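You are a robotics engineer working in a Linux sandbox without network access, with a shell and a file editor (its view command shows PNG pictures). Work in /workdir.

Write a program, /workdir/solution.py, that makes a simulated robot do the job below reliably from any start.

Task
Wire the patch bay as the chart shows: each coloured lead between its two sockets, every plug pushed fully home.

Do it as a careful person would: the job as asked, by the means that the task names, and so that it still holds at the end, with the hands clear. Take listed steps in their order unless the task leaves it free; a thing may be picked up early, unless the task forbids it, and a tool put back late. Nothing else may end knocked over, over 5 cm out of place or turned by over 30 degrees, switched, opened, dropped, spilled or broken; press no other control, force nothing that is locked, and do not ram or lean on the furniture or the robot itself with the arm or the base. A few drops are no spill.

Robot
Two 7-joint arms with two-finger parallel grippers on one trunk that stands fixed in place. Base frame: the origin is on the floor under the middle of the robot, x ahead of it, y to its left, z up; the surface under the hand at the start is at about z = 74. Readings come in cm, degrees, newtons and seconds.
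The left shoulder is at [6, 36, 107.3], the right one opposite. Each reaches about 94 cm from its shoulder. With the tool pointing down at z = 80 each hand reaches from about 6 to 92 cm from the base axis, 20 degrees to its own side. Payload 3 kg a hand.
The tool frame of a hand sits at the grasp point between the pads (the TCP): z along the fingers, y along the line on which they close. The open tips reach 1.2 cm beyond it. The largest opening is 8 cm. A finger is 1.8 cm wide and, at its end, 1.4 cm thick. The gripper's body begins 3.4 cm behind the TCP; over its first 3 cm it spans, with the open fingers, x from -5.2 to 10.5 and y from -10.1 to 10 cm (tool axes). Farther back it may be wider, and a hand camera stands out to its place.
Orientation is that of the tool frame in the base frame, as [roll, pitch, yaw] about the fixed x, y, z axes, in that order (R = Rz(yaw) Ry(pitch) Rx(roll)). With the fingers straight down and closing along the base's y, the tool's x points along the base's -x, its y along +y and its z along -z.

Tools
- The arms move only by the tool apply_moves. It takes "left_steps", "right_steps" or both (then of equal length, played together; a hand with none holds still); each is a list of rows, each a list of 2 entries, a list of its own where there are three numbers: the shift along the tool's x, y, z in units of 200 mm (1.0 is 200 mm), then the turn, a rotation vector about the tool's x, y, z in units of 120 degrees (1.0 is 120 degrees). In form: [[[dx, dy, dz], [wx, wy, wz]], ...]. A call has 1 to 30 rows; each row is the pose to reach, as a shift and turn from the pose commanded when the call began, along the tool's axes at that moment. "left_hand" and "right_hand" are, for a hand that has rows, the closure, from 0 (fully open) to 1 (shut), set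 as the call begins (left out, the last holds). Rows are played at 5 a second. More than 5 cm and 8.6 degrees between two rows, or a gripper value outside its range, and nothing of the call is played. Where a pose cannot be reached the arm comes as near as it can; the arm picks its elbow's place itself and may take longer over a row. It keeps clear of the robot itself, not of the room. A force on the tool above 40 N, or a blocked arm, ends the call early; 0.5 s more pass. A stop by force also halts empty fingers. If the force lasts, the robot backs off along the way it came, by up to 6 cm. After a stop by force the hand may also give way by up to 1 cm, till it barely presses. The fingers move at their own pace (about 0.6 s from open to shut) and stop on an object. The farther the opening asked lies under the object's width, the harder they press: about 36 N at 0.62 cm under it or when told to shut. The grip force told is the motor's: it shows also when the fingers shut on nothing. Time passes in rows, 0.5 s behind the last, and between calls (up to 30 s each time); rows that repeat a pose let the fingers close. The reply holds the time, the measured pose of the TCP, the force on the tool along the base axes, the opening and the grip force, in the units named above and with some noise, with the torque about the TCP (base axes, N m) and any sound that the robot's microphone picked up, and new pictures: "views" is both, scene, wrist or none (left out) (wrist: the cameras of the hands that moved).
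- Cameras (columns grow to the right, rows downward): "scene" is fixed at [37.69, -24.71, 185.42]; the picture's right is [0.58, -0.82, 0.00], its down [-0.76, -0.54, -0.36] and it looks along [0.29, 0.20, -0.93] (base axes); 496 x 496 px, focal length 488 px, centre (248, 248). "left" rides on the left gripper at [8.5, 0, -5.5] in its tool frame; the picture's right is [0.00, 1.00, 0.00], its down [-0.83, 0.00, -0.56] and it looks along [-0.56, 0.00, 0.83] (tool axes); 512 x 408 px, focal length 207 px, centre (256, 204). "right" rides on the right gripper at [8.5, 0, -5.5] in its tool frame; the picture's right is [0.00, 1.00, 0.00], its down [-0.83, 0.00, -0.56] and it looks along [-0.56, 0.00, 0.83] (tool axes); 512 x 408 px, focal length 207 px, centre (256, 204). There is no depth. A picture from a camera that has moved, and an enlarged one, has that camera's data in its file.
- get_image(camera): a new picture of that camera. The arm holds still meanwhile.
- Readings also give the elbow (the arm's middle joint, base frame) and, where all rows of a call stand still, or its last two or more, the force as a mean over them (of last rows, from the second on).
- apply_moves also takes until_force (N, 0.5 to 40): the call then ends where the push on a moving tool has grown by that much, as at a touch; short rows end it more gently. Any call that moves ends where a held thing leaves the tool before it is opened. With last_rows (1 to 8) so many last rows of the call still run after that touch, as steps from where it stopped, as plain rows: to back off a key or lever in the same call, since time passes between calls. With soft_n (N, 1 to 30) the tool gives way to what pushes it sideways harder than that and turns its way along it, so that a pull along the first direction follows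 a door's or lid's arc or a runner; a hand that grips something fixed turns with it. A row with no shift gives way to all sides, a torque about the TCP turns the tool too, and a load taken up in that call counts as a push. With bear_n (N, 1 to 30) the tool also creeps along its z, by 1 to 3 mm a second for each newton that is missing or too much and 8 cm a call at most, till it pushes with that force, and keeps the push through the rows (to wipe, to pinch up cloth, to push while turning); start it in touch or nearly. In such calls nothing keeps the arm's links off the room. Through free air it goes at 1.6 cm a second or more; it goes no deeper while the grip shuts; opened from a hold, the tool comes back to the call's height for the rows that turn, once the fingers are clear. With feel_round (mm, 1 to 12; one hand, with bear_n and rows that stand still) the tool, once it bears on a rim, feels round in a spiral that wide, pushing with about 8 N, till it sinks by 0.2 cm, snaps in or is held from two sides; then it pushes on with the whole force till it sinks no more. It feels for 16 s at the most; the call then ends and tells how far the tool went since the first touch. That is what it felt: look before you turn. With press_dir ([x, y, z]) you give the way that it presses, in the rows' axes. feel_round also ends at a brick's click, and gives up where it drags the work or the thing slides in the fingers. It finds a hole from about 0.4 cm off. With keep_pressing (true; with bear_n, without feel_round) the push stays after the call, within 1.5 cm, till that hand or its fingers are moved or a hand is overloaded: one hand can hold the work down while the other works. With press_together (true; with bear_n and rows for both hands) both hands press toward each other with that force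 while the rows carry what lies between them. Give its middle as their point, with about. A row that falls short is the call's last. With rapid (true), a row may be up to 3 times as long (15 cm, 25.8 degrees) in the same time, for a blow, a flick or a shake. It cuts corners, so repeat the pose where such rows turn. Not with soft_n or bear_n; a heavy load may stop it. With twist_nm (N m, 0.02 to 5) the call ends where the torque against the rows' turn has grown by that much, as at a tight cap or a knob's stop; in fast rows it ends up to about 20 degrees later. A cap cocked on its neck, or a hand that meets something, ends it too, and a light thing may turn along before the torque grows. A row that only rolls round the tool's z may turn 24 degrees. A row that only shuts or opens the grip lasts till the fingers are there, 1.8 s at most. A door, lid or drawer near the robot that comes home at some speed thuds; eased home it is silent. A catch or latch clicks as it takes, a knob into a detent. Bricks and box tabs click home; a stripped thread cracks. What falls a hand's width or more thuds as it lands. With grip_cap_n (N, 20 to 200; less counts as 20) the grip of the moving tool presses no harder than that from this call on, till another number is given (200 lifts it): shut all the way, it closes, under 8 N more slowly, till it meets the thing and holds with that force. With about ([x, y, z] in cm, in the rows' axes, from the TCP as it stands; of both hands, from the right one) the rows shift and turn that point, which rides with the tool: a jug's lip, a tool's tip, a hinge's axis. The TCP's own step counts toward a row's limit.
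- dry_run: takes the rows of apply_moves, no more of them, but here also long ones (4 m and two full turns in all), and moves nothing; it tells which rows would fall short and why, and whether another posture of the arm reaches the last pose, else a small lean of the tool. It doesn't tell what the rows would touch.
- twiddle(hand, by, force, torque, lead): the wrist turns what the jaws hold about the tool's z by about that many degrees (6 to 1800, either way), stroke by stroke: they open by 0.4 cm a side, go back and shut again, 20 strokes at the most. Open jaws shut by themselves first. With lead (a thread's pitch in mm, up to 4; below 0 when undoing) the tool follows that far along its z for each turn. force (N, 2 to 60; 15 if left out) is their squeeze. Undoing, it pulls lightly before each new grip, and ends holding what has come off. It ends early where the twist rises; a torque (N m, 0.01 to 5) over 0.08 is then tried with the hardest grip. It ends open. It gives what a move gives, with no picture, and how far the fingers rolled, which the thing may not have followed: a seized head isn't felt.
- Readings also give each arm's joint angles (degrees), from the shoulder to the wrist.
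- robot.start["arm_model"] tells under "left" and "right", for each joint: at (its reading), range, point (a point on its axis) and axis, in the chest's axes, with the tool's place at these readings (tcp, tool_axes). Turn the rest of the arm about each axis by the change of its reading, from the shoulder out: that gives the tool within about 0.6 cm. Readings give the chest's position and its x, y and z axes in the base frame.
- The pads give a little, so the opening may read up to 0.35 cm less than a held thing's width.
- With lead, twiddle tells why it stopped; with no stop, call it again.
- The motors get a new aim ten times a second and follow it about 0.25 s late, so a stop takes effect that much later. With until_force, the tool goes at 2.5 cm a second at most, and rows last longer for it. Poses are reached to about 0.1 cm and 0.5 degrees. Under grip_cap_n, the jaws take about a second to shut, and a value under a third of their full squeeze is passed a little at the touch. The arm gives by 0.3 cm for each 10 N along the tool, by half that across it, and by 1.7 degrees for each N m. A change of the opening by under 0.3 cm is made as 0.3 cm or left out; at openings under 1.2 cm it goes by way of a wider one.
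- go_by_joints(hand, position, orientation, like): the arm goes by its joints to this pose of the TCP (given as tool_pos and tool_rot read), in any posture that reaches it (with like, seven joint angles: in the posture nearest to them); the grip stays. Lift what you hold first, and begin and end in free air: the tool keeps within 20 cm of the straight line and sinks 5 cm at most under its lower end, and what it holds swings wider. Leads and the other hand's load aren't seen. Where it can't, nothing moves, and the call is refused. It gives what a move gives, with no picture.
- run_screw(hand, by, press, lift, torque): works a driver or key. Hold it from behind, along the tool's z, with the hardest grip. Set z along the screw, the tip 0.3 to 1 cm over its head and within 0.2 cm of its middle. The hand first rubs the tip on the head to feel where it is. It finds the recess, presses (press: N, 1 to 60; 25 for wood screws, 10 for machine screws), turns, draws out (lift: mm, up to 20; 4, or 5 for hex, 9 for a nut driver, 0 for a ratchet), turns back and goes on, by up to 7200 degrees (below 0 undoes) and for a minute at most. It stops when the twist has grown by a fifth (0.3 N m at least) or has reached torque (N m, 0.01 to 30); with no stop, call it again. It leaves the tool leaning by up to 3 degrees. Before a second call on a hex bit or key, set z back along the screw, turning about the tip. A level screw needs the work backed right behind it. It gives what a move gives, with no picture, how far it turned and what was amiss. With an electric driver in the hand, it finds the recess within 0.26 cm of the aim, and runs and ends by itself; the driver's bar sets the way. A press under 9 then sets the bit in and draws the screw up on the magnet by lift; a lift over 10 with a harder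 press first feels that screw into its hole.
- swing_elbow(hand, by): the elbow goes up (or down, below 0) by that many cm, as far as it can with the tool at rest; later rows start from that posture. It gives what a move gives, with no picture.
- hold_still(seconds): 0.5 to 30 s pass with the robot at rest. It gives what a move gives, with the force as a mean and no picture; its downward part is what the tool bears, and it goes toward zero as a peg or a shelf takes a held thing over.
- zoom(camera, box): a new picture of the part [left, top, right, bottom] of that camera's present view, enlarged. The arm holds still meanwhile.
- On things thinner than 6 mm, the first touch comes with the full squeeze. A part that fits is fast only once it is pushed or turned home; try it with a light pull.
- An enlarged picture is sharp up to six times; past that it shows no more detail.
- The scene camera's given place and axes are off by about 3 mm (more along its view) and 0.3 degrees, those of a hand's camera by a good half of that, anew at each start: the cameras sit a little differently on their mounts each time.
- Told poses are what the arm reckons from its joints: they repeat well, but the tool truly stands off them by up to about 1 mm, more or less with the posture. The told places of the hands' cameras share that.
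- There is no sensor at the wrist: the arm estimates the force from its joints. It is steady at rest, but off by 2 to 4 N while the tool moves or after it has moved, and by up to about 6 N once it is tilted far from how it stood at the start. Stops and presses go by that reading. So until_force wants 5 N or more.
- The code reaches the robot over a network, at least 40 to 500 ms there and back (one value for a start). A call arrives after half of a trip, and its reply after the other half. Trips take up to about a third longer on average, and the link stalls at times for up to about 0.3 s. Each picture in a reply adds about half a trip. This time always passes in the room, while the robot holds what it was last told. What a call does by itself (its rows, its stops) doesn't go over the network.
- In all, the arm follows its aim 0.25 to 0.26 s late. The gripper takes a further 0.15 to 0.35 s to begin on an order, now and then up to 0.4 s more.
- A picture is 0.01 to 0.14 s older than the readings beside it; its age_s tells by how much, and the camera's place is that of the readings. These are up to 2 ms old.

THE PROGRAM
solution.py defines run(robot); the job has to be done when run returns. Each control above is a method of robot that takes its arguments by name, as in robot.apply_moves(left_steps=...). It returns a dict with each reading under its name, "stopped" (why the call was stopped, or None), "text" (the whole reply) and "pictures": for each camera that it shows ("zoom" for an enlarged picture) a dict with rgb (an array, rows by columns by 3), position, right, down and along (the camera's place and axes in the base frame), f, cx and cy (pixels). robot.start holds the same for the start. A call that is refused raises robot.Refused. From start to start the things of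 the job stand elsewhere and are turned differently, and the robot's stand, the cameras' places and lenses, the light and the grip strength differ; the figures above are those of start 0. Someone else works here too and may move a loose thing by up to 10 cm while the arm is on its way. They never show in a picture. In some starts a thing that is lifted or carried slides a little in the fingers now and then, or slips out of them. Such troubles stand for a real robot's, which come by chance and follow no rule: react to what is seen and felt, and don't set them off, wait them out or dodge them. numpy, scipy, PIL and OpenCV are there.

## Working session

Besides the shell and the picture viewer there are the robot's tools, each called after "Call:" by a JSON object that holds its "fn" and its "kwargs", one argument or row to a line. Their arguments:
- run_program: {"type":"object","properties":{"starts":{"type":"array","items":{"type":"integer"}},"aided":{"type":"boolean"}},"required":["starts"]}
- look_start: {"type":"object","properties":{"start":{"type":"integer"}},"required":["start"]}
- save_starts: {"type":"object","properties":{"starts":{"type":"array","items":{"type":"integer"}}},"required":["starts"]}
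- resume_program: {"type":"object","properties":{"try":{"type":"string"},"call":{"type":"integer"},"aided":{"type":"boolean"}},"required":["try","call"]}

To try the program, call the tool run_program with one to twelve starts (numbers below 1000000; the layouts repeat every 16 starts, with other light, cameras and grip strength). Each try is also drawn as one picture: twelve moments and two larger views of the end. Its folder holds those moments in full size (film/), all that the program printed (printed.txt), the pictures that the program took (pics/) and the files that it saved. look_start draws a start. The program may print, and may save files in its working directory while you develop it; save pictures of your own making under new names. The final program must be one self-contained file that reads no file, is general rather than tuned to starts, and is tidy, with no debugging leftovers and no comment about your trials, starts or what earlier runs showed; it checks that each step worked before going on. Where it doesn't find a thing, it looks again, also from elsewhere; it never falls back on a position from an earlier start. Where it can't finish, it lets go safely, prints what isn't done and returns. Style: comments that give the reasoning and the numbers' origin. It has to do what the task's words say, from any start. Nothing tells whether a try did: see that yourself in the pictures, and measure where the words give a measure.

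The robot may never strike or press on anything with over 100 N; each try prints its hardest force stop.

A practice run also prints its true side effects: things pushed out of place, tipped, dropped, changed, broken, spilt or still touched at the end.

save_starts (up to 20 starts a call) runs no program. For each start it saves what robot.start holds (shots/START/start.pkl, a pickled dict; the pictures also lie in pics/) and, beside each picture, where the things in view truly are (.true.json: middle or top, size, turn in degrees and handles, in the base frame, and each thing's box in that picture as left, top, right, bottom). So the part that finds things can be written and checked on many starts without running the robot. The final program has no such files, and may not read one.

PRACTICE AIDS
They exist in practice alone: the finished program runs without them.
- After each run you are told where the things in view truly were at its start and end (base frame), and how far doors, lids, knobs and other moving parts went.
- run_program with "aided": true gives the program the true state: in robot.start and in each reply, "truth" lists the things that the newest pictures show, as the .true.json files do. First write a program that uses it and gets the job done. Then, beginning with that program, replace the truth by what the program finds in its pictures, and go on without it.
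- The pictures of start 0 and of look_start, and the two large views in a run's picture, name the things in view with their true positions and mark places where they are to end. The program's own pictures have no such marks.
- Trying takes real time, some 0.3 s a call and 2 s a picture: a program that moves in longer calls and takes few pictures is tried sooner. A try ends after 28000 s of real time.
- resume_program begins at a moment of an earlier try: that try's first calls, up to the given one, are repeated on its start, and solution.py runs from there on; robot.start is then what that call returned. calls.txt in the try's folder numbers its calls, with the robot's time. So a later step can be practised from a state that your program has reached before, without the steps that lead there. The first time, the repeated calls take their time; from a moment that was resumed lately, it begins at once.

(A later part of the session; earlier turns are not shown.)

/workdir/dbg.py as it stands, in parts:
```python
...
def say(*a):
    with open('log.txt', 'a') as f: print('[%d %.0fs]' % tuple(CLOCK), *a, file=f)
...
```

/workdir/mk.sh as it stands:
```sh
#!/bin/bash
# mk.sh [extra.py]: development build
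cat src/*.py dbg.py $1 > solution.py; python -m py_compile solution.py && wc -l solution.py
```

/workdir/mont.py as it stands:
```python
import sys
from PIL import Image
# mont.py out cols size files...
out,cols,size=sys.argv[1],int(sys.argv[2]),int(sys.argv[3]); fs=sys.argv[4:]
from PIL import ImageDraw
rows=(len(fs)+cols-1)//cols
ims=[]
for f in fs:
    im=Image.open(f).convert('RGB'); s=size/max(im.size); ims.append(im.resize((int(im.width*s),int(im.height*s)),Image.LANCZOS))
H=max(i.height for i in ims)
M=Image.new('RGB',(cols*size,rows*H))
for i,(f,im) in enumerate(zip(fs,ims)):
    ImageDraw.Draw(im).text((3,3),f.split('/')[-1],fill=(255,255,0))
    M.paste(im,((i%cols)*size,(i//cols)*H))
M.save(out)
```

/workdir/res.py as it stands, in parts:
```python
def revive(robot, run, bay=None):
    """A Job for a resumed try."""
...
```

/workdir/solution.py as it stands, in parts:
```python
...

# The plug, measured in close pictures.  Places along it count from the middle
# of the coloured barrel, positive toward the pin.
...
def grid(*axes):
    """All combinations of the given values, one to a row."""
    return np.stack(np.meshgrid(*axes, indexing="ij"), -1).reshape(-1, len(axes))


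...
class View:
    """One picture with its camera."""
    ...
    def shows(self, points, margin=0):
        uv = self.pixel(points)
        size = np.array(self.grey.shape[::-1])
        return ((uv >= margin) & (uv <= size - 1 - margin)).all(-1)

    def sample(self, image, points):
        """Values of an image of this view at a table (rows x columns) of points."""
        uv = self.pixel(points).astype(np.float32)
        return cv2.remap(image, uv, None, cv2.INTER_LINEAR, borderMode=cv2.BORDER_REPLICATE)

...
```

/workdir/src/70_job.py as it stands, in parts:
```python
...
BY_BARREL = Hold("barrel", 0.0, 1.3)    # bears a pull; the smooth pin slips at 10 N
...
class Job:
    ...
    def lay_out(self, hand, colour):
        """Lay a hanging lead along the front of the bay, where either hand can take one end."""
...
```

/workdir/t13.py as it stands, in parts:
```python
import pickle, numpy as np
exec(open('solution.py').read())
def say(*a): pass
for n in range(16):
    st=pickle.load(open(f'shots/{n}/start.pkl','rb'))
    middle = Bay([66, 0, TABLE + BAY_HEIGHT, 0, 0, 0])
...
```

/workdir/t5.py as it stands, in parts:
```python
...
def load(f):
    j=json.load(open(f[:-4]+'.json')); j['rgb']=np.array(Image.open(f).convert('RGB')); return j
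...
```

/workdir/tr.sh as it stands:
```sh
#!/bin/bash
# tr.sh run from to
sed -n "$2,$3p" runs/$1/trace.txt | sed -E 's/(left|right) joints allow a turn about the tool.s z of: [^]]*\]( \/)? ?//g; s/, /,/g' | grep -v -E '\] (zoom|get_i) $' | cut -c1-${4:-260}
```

```bash
cd /workdir && grep -v cost runs/032_start79/log.txt | head -75 | cut -c1-180; grep -c TROUBLE runs/032_start79/log.txt
```

```text
[9 11s] calib [(13, [-0.0, 0.02]), (11, [-0.0, -0.02]), (11, [-0.0, -0.04]), (13, [-0.0, 0.04]), (14, [-0.0, 0.01]), (14, [0.01, -0.02])]
[9 11s] calib {'left': array([-0.09,  0.09, -0.15,  0.18, -0.05,  0.05]), 'right': array([-0.01, -0.18, -0.41,  0.03,  0.05,  0.18])} [69.62  2.41 78.9  -5.17  0.05 -0.2 ] 0.041304
[11 14s] bay [69.53  2.38 79.03 -5.2   0.1  -0.07] 14
[14 17s] chart {'blue': [(-1, 1), (1, 2)], 'red': [(-1, 2), (1, 1)], 'green': [(-1, 3), (1, 4)], 'purple': [(-1, 4), (1, 6)], 'yellow': [(-1, 5), (1, 3)], 'orange': [(-1, 7), (1, 5
[14 17s] blue []
[14 17s] red [([61.9, 29.6, 185.4], 0.65), ([61.5, 33.8, 185.1], 0.65)]
[14 17s] green [([70.4, 38.6, 150.4], 0.7), ([72.6, 41.9, 145.4], 0.7)]
[14 17s] purple [([63.9, 21.7, 180.7], 0.67), ([63.9, 25.9, 180.3], 0.66)]
[14 17s] yellow [([56.1, -20.3, 191.2], 0.68), ([55.2, -16.2, 190.9], 0.68)]
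[14 17s] orange [([70.5, -30.6, 169.0], 0.48), ([71.2, -26.5, 168.0], 0.47)]
[14 17s] order ['blue', 'yellow', 'purple', 'red', 'orange', 'green']
[14 17s] ===== blue (-1, 1)
[18 26s] found right []
[20 29s] found left []
[22 33s] found right [([75.2, -41.2, 74.7, 147.0, 0.0], 0.63), ([77.5, -37.7, 74.7, 145.1, 0.0], 0.62)]
[24 36s] fixed [ 75.23 -41.18  74.65 147.03  -1.22] 0.686337
[26 42s] grip pin [ 72.71 -39.55  75.32 -32.97   0.     0.  ] 0.0 2.1 touched False 75.24
[27 43s] width 0.51
[28 47s] spot [44.   14.94 74.  ]
[31 56s] held [ 0.46 -2.75 -0.64] [0.62]
[34 65s] took 1.33 [-2.2, -2.7, -0.8] [1.6, 1.6, -1.1]
[37 70s] held [ 0.02  1.12 91.04] [0.68]
[39 74s] bay [69.57  2.45 79.04 -5.23  0.02 -0.09] 27
[41 81s] feel [ 0.12  0.03 -3.83  0.    0.6   0.4 ] depth 3.19 True stopped in row 3 (left hand): it sank and bears again, or is 1.33
[47 93s] bay [69.59  2.46 79.11 -5.24  0.08 -0.18] 30
[47 93s] ===== blue (1, 2)
[51 106s] found right [([47.8, 13.1, 74.7, 222.9, 0.0], 0.7)]
[53 110s] fixed [ 47.79  13.14  74.64 222.71  -1.29] 0.684213
[55 115s] grip pin [45.59 11.1  75.32 42.71  0.    0.  ] 0.0 2.1 touched False 75.33
[56 116s] width 0.54
[58 119s] held [ 0.58 -2.94 -0.24] [0.64]
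[61 127s] took 1.33 [-0.5, -1.2, -1.4] [2.1, 2.3, 0.2]
[64 132s] held [ 0.06  1.24 89.96] [0.67]
[66 136s] bay [69.56  2.43 78.99 -5.25  0.06 -0.05] 25
[68 143s] feel [ 0.03 -0.03 -4.   -0.3  -0.5  -0.1 ] depth 3.23 True stopped in row 3 (left hand): it sank and bears again, or is 1.33
[74 156s] bay [69.61  2.41 78.97 -5.17 -0.49 -0.2 ] 22
[74 156s] ===== yellow (-1, 5)
[78 166s] found right [([55.2, -16.2, 74.7, 190.8, 0.0], 0.69), ([56.1, -20.3, 74.7, 191.4, 0.0], 0.69)]
[80 169s] fixed [ 55.97 -20.36  74.87 191.56  -3.04] 0.7
[82 174s] grip barrel [ 55.97 -20.36  75.32  11.56   0.     0.  ] 0.0 2.9 touched False 75.32
[83 176s] width 1.29
[83 176s] RECOVER entry [ 73.42 -14.59  74.2 ]
[86 180s] bay [69.61  2.32 78.98 -5.1   0.1  -0.23] 20
[86 180s] RECOVER draw [ 73.29 -16.08  92.2   11.5    0.     0.  ] [-0.6 -0.1 -4.7] [0.12 0.04 0.02]
[95 193s] bay [69.53  2.28 79.06 -5.08  0.14  0.11] 29
[95 193s] RECOVER drawn [ 0.06  0.    0.07 -0.03 -0.02  0.26] [-0.8 -0.9  0.7]
[101 208s] ===== yellow (-1, 5)
[105 214s] found left []
[107 217s] found left []
[109 220s] found left []
[111 222s] found right []
[113 226s] found right []
[115 228s] found left []
[117 232s] found right []
[119 235s] found left []
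[121 238s] found left []
[123 241s] found left []
[123 241s] TROUBLE no yellow plug was found that the fingers can get at
[125 244s] ===== purple (-1, 4)
[129 251s] found left [([63.8, 25.8, 74.7, 180.5, 0.0], 0.7), ([63.9, 21.6, 74.7, 180.8, 0.0], 0.69)]
[131 254s] fixed [ 63.82  25.85  74.71 180.85  -3.4 ] 0.7
[133 260s] grip pin [60.82 25.86 75.43  0.85  0.    4.  ] 0.38 2.1 touched False 75.36
[134 261s] width 0.54
[135 265s] spot [42.    2.94 74.  ]
[138 271s] held [ 0.61 -3.05 -0.85] [0.54]
[141 279s] took 1.33 [2.0, 1.3, 1.3] [-1.2, -1.0, -3.6]
[144 285s] held [-0.24  1.27 92.58] [0.55]
[146 288s] bay [69.57  2.39 78.97 -5.1   0.3   0.04] 25
[148 295s] feel [ 0.11  0.08 -3.89  0.    0.6   0.5 ] depth 3.22 True stopped in row 3 (right hand): it sank and bears again, or i 1.33
[154 308s] bay [69.6   2.39 79.01 -5.1   0.29  0.06] 28
[154 308s] ===== purple (1, 6)
[158 315s] found left [([48.7, 2.4, 74.7, 211.3, 0.0], 0.67)]
[160 318s] fixed [ 48.59   2.47  74.98 214.41  -6.57] 0.651412
[162 323s] grip pin [46.12  0.77 75.32 34.41  0.    0.  ] 0.0 2.1 touched False 75.28
[163 325s] width 0.51
47
```

View /workdir/runs/032_start79/film.png

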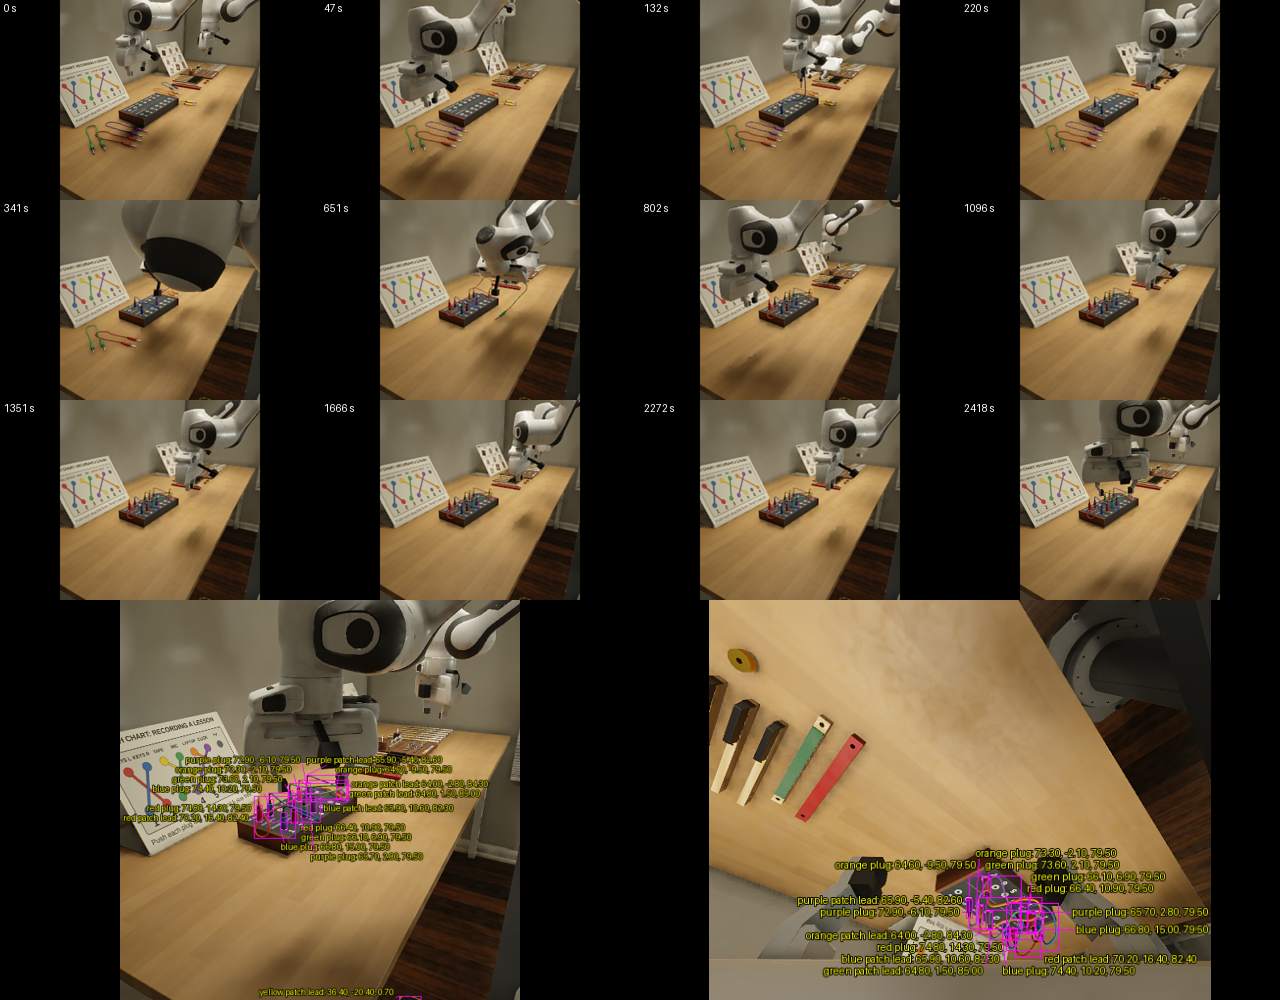

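```bash
cd /workdir && ./tr.sh 032_start79 93 105 230; cd runs/032_start79; python ../../mont.py ../../v/a.png 3 500 c095_zoom.jpg c105_zoom.jpg c107_zoom.jpg c109_zoom.jpg c111_zoom.jpg c113_zoom.jpg; cd ../..; for r in 032_start72 032_start73 032_start78 031_start7*; do r=${r#runs/}; [ -d runs/$r ] && grep -A1 "RECOVER drawn" runs/$r/log.txt | grep -v -e '--' | head -0; done; ls runs | grep -E '^03'
```

```text
[93 191.7s] apply | r [73.2,-16.2,116.7,11.2,0.3,-0.1] w1.33 F[-1,1,1] J[3,31,21,63,-10,88,10] 
[94 193.2s] apply | r [73.2,-16.2,120.0,11.7,0.2,-0.2] w1.33 F[-1,-1,1] J[4,33,20,55,-11,94,9] 
[96 195.7s] apply | r [46.0,-16.2,119.8,50.9,0.0,0.3] w1.33 F[0,1,0] J[-3,-23,24,122,9,80,-33] 
[97 198.6s] apply | l [46.0,53.3,101.1,-44.8,0.0,0.1] w2.52 F[1,0,1] J[-21,-15,-2,144,-1,50,-68] | r [46.1,23.3,120.0,89.8,0.0,-0.1] w1.33 F[-1,-1,0] J[38,42,39,43,-26,101,-26] 
[98 202.9s] apply | r [46.2,-12.7,80.8,90.0,-0.2,0.3] w1.33 F[-1,-1,0] J[-2,20,28,143,-26,21,-41] 
[99 205.0s] apply | r [46.0,-12.7,77.8,90.0,0.0,-0.1] w1.33 F[-1,0,1] J[2,25,23,141,-31,18,-37] 
[100 206.3s] apply | r [46.0,-12.7,77.8,90.0,0.0,-0.2] w5.00 F[-1,0,0] J[2,25,23,141,-31,18,-37] 
[101 208.5s] apply | r [45.9,-12.7,101.0,90.1,-0.1,0.1] w5.00 F[0,-1,0] J[-9,-13,39,140,11,51,-68] heard: thud,thud
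[102 210.2s] go_by | r [45.9,-36.1,101.0,45.0,-0.3,-0.0] w5.00 F[-1,1,1] J[-12,-22,12,151,6,50,-50] 
[103 211.5s] go_by | l [45.9,35.9,101.0,-45.1,0.2,-0.2] w2.52 F[-2,0,0] J[-10,-22,10,151,4,51,-48] 
[104 214.2s] apply | l [45.1,-2.7,96.1,0.1,0.0,-0.0] w2.11 F[-2,0,0] J[3,11,42,125,-10,47,52] 
030_start65
030_start68
031_start70
031_start71
031_start75
031_start76
032_start72
032_start73
032_start78
032_start79bash: [: too many arguments
```

View /workdir/v/a.png

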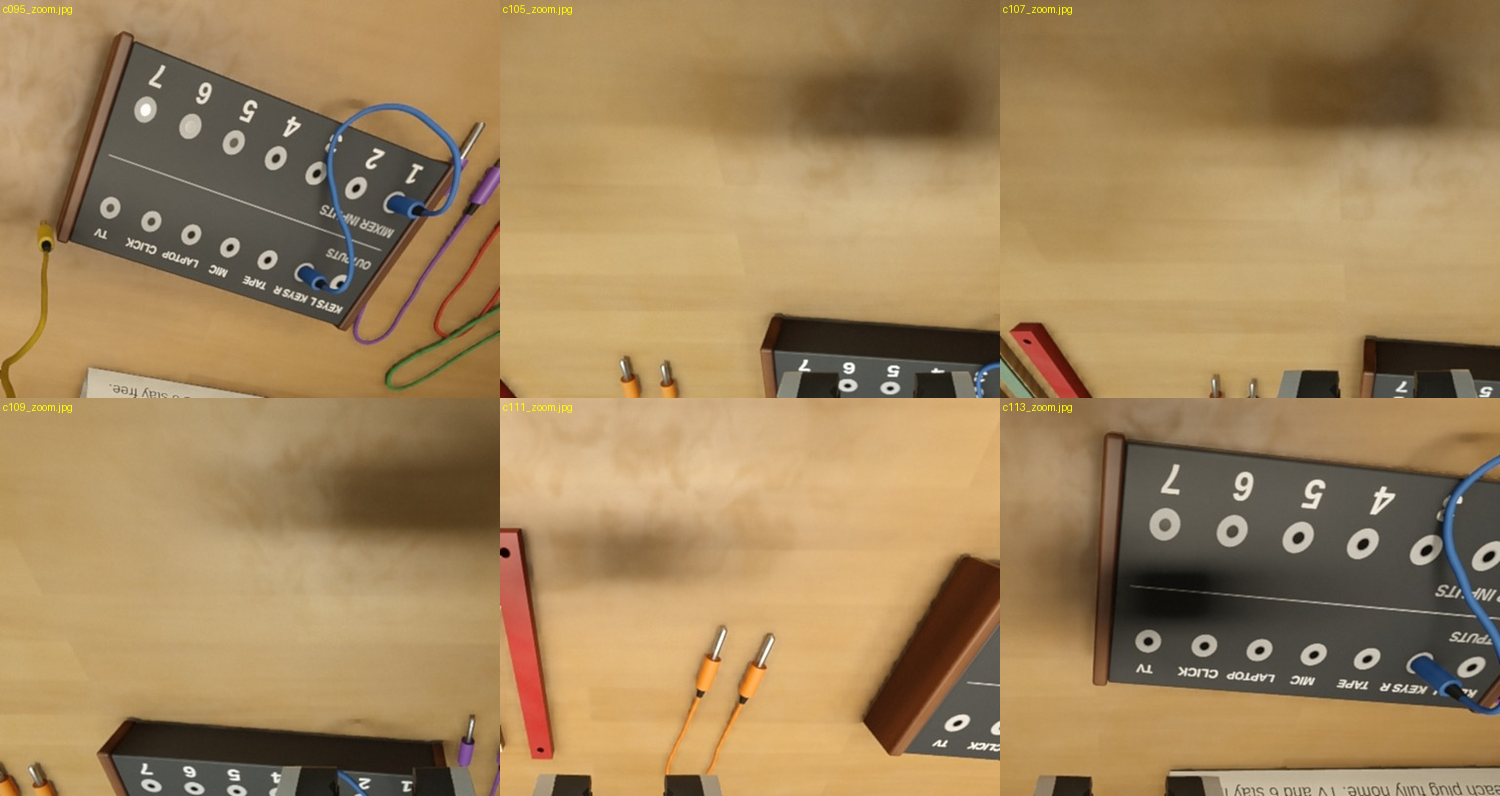

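```bash
cd /workdir && cat > t14.py <<'EOF'
import pickle, numpy as np, cv2
exec(open('solution.py').read())
tiles=[]
for n in range(16):
    st=pickle.load(open(f'shots/{n}/start.pkl','rb'))
    p=st['pictures']['scene']; v=View(p)
    xs=np.arange(95,15,-0.33); ys=np.arange(60,-60,-0.33)
    pts=grid(xs,ys,[74.]).reshape(len(xs),len(ys),3)
    im=v.sample(np.ascontiguousarray(p['rgb']),pts); im[~v.shows(pts)]=0
    for x in (30,40):
        im[int((95-x)/0.33),::4]=(0,255,255)
    cv2.putText(im,str(n),(5,20),0,0.7,(255,255,0),2)
    tiles.append(im)
M=np.vstack([np.hstack(tiles[i:i+4]) for i in range(0,16,4)])
cv2.imwrite('v/a.png',M[...,::-1])
EOF
python t14.py
```

```text
(no output)
```

View /workdir/v/a.png

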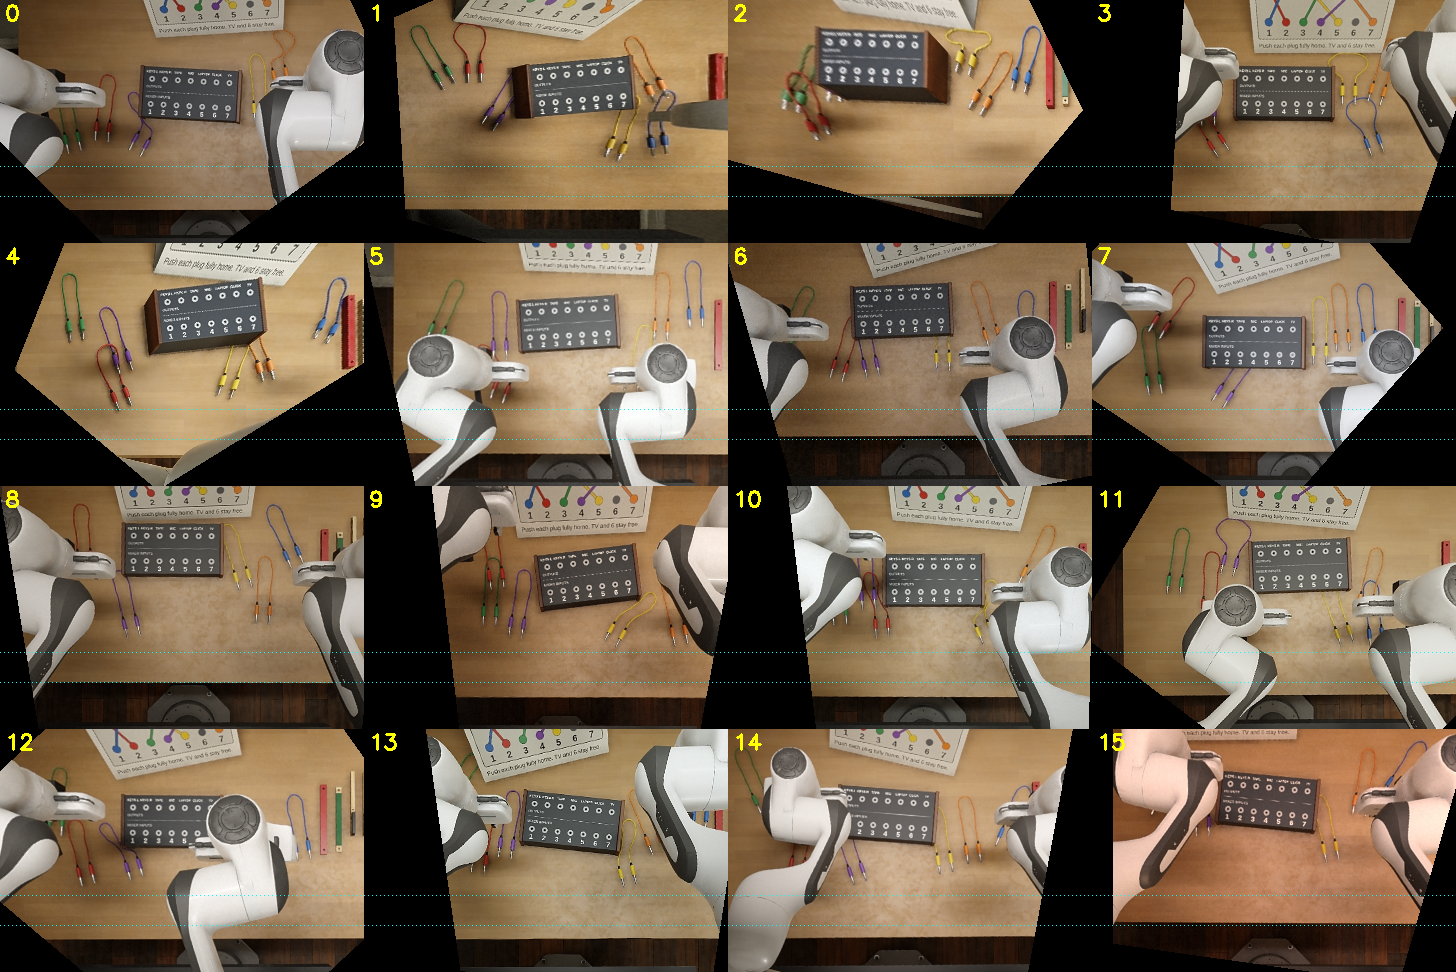

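```bash
cd /workdir && cat > e30.py <<'EOF'
def run(robot):
    job = revive(robot, '032_start79')
    arms = job.arms
    job.seated = {(-1, 1): 'blue', (1, 2): 'blue'}
    job.holds['right'] = BY_BARREL
    job.expected['yellow'] = np.array([56, -20, 74.7])
    old = arms.call
    def call(name, **a):
        if name == 'apply_moves': a['views'] = 'scene'
        r = old(name, **a)
        say([(t['name'], t['centre']) for t in r.get('truth', []) if 'yellow' in t['name']] if isinstance(r.get('truth'), list) else str(r.get('truth'))[:300])
        return r
    arms.call = call
    job.lay_out('right', 'yellow')
EOF
cat res.py e30.py > x.py; ./mk.sh x.py; sed -n '94,97p' runs/032_start79/calls.txt | cut -c1-150
```

```text
1754 solution.py
94 193.2 s apply_moves
95 193.4 s zoom
96 195.7 s apply_moves
97 198.6 s apply_moves
```

Call:
{"fn": "resume_program", "kwargs": {
  "try": "032_start79",
  "call": 95,
  "aided": true
}}

```text
start 79: the program ran to its end; ended at 210 s after 6 calls; force stops 0; side effects: none; picture: runs/033_start79/film.png
truly, at the start (base frame, cm): red patch lead middle [72.0, 32.6, 74.3]; red plug middle [60.5, 33.7, 74.7], turned -63.0 degrees; red plug middle [60.8, 29.5, 74.7], turned -74.0 degrees; blue patch lead middle [84.9, -45.2, 74.3]; blue plug middle [76.6, -37.1, 74.7], turned 24.0 degrees; blue plug middle [74.3, -40.6, 74.7], turned 43.0 degrees; yellow patch lead middle [65.8, -16.0, 74.3]; yellow plug middle [54.2, -16.4, 74.7], turned 100.0 degrees; yellow plug middle [55.1, -20.5, 74.7], turned 97.0 degrees; green patch lead middle [80.2, 34.5, 74.5]; green plug middle [71.7, 42.4, 74.7], turned 55.0 degrees; green plug middle [69.4, 39.1, 74.7], turned 71.0 degrees; orange patch lead middle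 [81.2, -30.3, 74.3]; orange plug middle [70.2, -26.3, 74.7], turned 48.0 degrees; orange plug middle [69.5, -30.4, 74.7], turned 69.0 degrees; purple patch lead middle [74.3, 23.8, 74.3]
truly, at the end (base frame, cm): red patch lead middle [72.0, 32.6, 74.3]; red plug middle [60.5, 33.7, 74.7], turned -63.0 degrees; red plug middle [60.8, 29.5, 74.7], turned -74.0 degrees; blue patch lead middle [65.9, 10.4, 82.4]; blue plug middle [74.4, 10.2, 79.5], turned -57.0 degrees; blue plug middle [66.8, 15.0, 79.5], turned -7.0 degrees; yellow patch lead middle [41.3, -2.7, 75.0]; yellow plug middle [47.1, 7.3, 74.7], turned -27.0 degrees; yellow plug middle [47.4, -12.8, 74.8], turned -18.0 degrees; green patch lead middle [80.2, 34.5, 74.5]; green plug middle [71.7, 42.4, 74.7], turned 55.0 degrees; green plug middle [69.4, 39.1, 74.7], turned 71.0 degrees; orange patch lead middle [81.2, -30.3, 74.3]; orange plug middle [70.2, -26.3, 74.7], turned 48.0 degrees; orange plug middle [69.5, -30.4, 74.7], turned 69.0 degrees; purple patch lead middle [74.3, 23.8, 74.3]
```

```bash
cd /workdir; cat runs/033_start79/log.txt | cut -c1-250; ./tr.sh 033_start79 1 8 200; cd runs/033_start79; python ../../mont.py ../../v/a.png 3 500 c00*_scene.jpg
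```

```text
[1 197s] [('yellow patch lead', [48.3, -13.8, 102.2]), ('yellow plug', [46.5, -13.8, 82.7]), ('yellow plug', [45.4, -16.8, 119.6])]
[2 200s] [('yellow patch lead', [47.0, 25.1, 102.5]), ('yellow plug', [46.9, 21.6, 83.3]), ('yellow plug', [45.9, 22.5, 119.9])]
[3 204s] [('yellow patch lead', [42.4, -3.5, 74.9]), ('yellow plug', [46.4, 7.6, 74.7]), ('yellow plug', [46.0, -13.4, 80.5])]
[4 207s] [('yellow patch lead', [42.2, -3.4, 74.7]), ('yellow plug', [46.4, 7.6, 74.7]), ('yellow plug', [46.0, -13.5, 77.6])]
[5 208s] [('yellow patch lead', [41.3, -2.7, 75.0]), ('yellow plug', [47.1, 7.3, 74.7]), ('yellow plug', [47.4, -12.8, 74.8])]
[6 210s] [('yellow patch lead', [41.3, -2.7, 75.0]), ('yellow plug', [47.1, 7.3, 74.7]), ('yellow plug', [47.4, -12.8, 74.8])]
[1 197.0s] apply | r [46.0,-16.1,119.8,50.7,-0.1,0.5] w1.33 F[-1,1,0] J[-2,-23,24,122,9,79,-32] 
[2 200.0s] apply | l [46.1,53.4,101.1,-45.3,-0.1,0.1] w2.52 F[-1,-1,0] J[-21,-14,-2,144,-1,50,-68] | r [45.9,23.4,120.1,90.2,0.0,-0.2] w1.33 F[0,0,0] J[38,42,39,43,-26,101,-26] 
[3 204.5s] apply | r [46.0,-12.6,80.7,89.9,-0.4,0.2] w1.33 F[-1,0,1] J[-1,20,27,143,-25,21,-41] 
[4 206.7s] apply | r [46.0,-12.6,77.8,89.9,0.2,0.0] w1.33 F[-1,1,1] J[3,25,22,141,-30,18,-37] 
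[5 208.1s] apply | r [46.0,-12.6,77.8,89.9,0.3,0.0] w5.00 F[-1,1,1] J[3,25,22,141,-30,18,-37] 
[6 210.3s] apply | r [46.0,-12.6,101.0,89.9,0.2,0.0] w5.00 F[-1,1,1] J[-10,-13,40,139,10,51,-67] 
```

View /workdir/v/a.png

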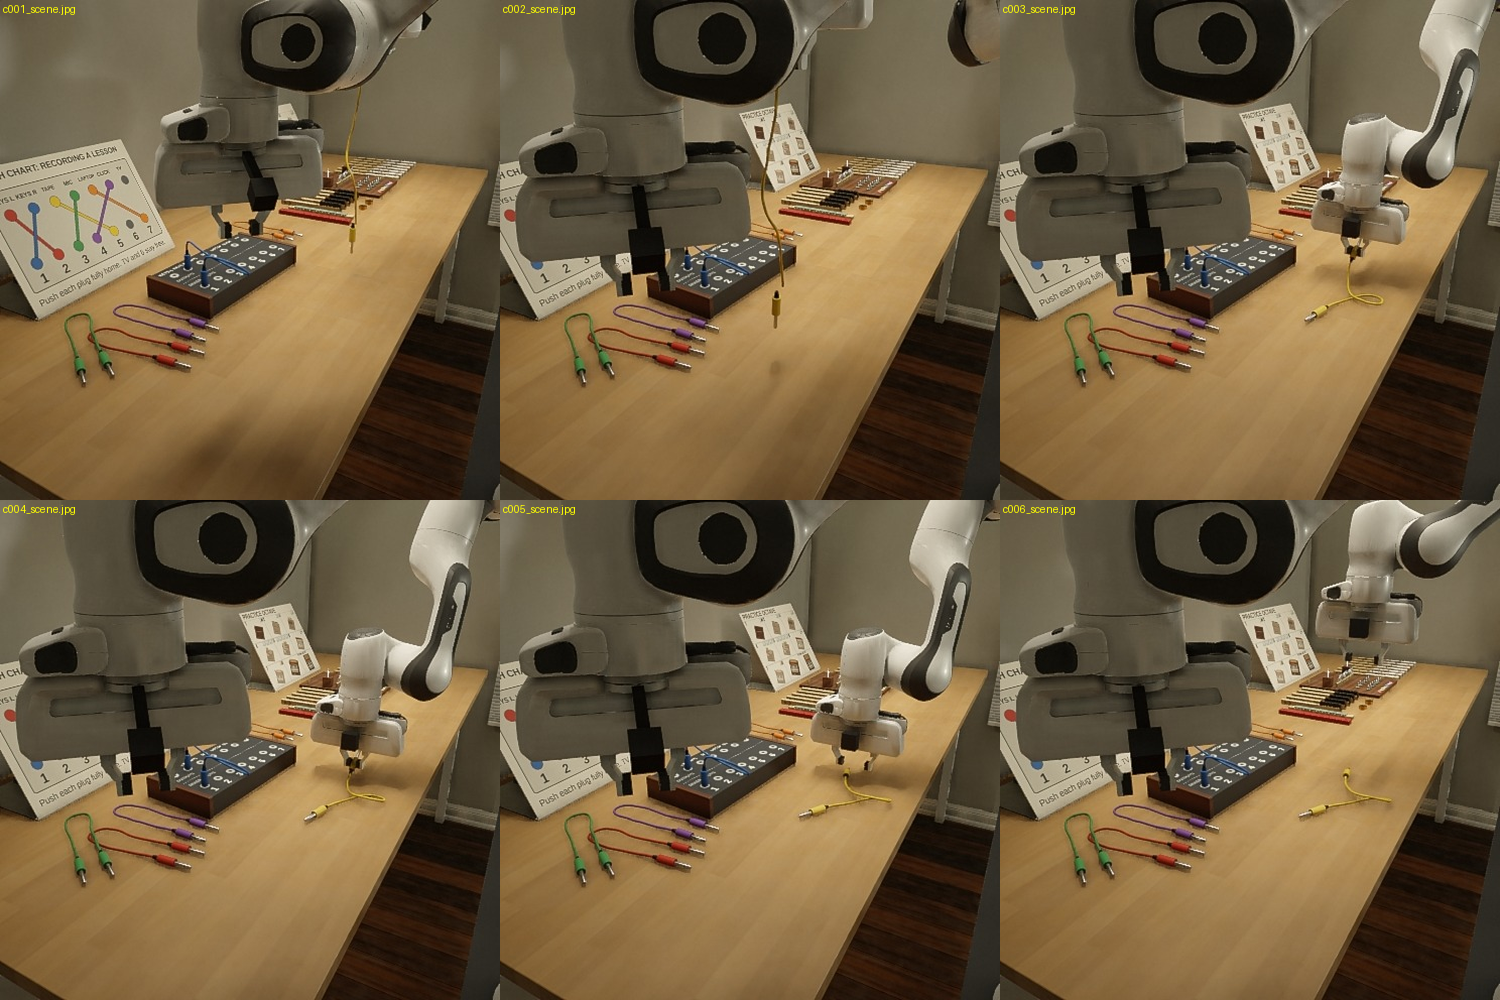

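```bash
cd /workdir && grep -E '^\[(16[6-9]|17[0-9]|18[0-9]|19[0-9]|20[0-9]) ' runs/032_start72/log.txt | cut -c1-150; ./tr.sh 032_start72 172 203 170 | grep -v go_by; cd runs/032_start72;  python ../../mont.py ../../v/a.png 4 400 c156_*.jpg c166_zoom.jpg c170_zoom.jpg c172_zoom.jpg c183_zoom.jpg c194_zoom.jpg c196_zoom.jpg c20[67]_zoom.jpg ../032_start73/c21[24]_zoom.jpg ../032_start73/c222_zoom.jpg ../032_start73/c23[56]_zoom.jpg ../032_start73/c30[789]_zoom.jpg ../032_start73/c31[0-3]_zoom.jpg ../032_start73/c35[12]_zoom.jpg
```

```text
[166 311s] bay [70.56  1.89 79.06  0.26  0.3   0.35] 29
[166 311s] ===== purple (1, 6)
[170 322s] found left [([60.3, 3.4, 74.7, 302.0, 0.0], 0.69)]
[170 322s] cost 31.7 right cord [60.34  3.37 74.7 ]
[172 326s] fixed [ 60.28   3.42  74.78 300.15   2.44] 0.7
[174 331s] grip cord [ 58.26   6.76  75.56 120.15   0.     4.  ] 1.58 1.9 touched False 75.78
[175 332s] width 0.0
[176 333s] TROUBLE the fingers missed the purple plug's cord
[177 336s] ===== purple (1, 6)
[180 340s] found left [([59.6, 3.1, 74.7, 311.4, 0.0], 0.68)]
[180 340s] cost 29.8 left cord [59.63  3.05 74.7 ]
[180 340s] cost 31.5 right cord [59.63  3.05 74.7 ]
[183 348s] fixed [ 59.54   3.14  74.94 309.5    2.33] 0.69584686
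[185 354s] grip cord [  57.06    6.15   75.73 -230.5     0.      0.  ] 0.66 1.9 touched False 75.8
[186 355s] width 0.35
[191 371s] ===== purple (1, 6)
[194 375s] found left [([49.7, -1.0, 74.7, 268.2, 0.0], 0.7)]
[194 375s] cost 29.1 right pin [49.73 -0.98 74.7 ]
[194 375s] cost 27.6 right barrel [49.73 -0.98 74.7 ]
[194 375s] cost 29.9 right cord [49.73 -0.98 74.7 ]
[196 379s] fixed [ 49.72  -0.89  74.8  264.17   4.61] 0.6772381
[198 384s] grip barrel [49.72 -0.89 75.42 84.17  0.    0.  ] 0.0 2.9 touched False 75.45
[199 385s] width 1.28
[203 396s] ===== purple (1, 6)
[206 401s] found left [([44.4, 0.7, 74.7, 200.0, 0.0], 0.69)]
[206 401s] cost 7.5 left pin [44.41  0.7  74.7 ]
[206 401s] cost 26.2 left barrel [44.41  0.7  74.7 ]
[206 401s] cost 28.4 left cord [44.41  0.7  74.7 ]
[206 401s] cost 29.1 right pin [44.41  0.7  74.7 ]
[206 401s] cost 27.3 right barrel [44.41  0.7  74.7 ]
[206 401s] cost 29.7 right cord [44.41  0.7  74.7 ]
[208 404s] fixed [ 44.46   0.68  74.66 200.2   -2.23] 0.7
[173 327.7s] apply | r [58.2,6.7,80.8,120.3,-0.1,4.0] w1.83 F[-1,-2,0] J[20,43,21,100,-24,37,-66] 
[174 330.9s] apply | r [58.4,6.8,75.8,120.3,0.0,4.1] w1.83 F[-2,-1,2] J[22,50,18,97,-26,33,-65] 
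[175 332.1s] apply | r [58.3,6.7,75.7,120.3,0.0,4.2] w0.00 F[-1,-1,2] J[22,50,18,97,-26,33,-65] 
[176 333.1s] apply | r [58.4,6.8,75.8,120.3,0.1,4.3] w1.88 F[1,0,2] J[22,49,18,97,-26,33,-64] 
[177 335.7s] apply | r [58.4,6.7,97.8,120.3,0.1,4.2] w1.91 F[-1,-1,-1] J[16,28,27,98,-16,53,-71] 
[179 340.1s] apply | l [59.4,13.4,96.0,0.1,-0.3,0.1] w2.06 F[1,0,-1] J[-3,14,26,119,-8,48,29] 
[181 344.6s] apply | l [60.2,6.8,96.0,-130.8,-0.2,0.4] w2.06 F[-1,0,1] J[-13,26,45,110,-22,54,-88] 
[182 348.4s] apply | l [60.9,1.7,85.8,-228.3,0.2,-0.1] w2.06 F[0,0,1] J[-13,48,51,102,-46,53,-169] 
[184 350.5s] apply | l [57.0,6.1,80.9,-230.6,0.0,0.1] w2.06 F[-1,0,1] J[-18,47,50,114,-52,45,-168] 
[185 353.7s] apply | l [57.1,6.2,75.8,-230.6,0.0,0.3] w2.06 F[-2,-1,2] J[-14,52,44,112,-56,42,-165] 
[186 354.9s] apply | l [57.1,6.2,75.8,-230.6,0.0,0.4] w0.35 F[-2,-1,2] J[-14,52,44,112,-57,42,-165] 
[187 359.4s] apply | l [50.4,4.1,95.9,-111.4,-0.3,0.3] w0.35 F[0,0,0] J[-16,13,52,126,-14,47,-66] 
[188 363.9s] apply | l [44.0,1.9,82.0,-0.1,0.0,0.0] w0.35 F[0,0,2] J[6,25,33,134,-29,28,62] 
[189 367.0s] apply | l [44.0,2.0,76.1,0.3,0.1,-0.1] w0.35 F[0,0,2] J[12,33,25,131,-36,23,68] 
[190 368.4s] apply | l [44.0,2.0,76.1,0.3,0.1,-0.1] w5.02 F[0,0,2] J[12,33,25,131,-36,23,68] 
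[191 370.6s] apply | l [43.9,2.0,101.0,-0.1,0.0,0.0] w5.02 F[-1,0,1] J[-6,-3,47,131,3,51,40] 
[193 375.4s] apply | l [43.0,11.9,96.0,0.3,0.0,0.1] w2.12 F[-1,1,0] J[-7,-11,40,146,10,42,26] 
[195 378.9s] apply | l [46.1,36.0,101.0,-45.2,0.4,0.1] w2.12 F[0,0,1] J[-12,-21,12,150,5,51,-49] | r [49.8,-2.8,85.7,88.4,0.2,0.2] w2.20 F[-1,-1,-1] J[12,22,25,127,-16,34
[197 380.6s] apply | r [49.7,-0.8,80.6,84.2,-0.3,-0.1] w2.81 F[-2,-2,-1] J[15,30,22,124,-22,30,-30] 
[198 383.8s] apply | r [49.7,-0.9,75.4,83.7,-0.0,0.3] w2.81 F[-1,-2,-1] J[19,37,17,122,-26,25,-27] 
[199 385.0s] apply | r [49.7,-0.9,75.4,83.7,-0.0,0.3] w1.28 F[-1,-1,-1] J[19,37,17,121,-26,25,-27] 
[200 389.8s] apply | r [44.0,1.9,82.0,0.5,0.1,0.1] w1.28 F[-1,-1,-2] J[24,25,19,129,-17,28,56] 
[201 393.0s] apply | r [44.0,1.9,76.0,0.0,0.1,0.2] w1.28 F[0,0,-2] J[28,33,14,127,-21,22,60] 
[202 394.1s] apply | r [44.0,1.9,76.0,0.0,0.1,0.2] w4.96 F[0,0,-1] J[28,33,14,127,-21,22,60] 
[203 396.3s] apply | r [44.0,1.9,101.0,0.0,-0.2,-0.2] w4.96 F[-2,-2,-3] J[20,2,25,126,-1,52,46] 
```

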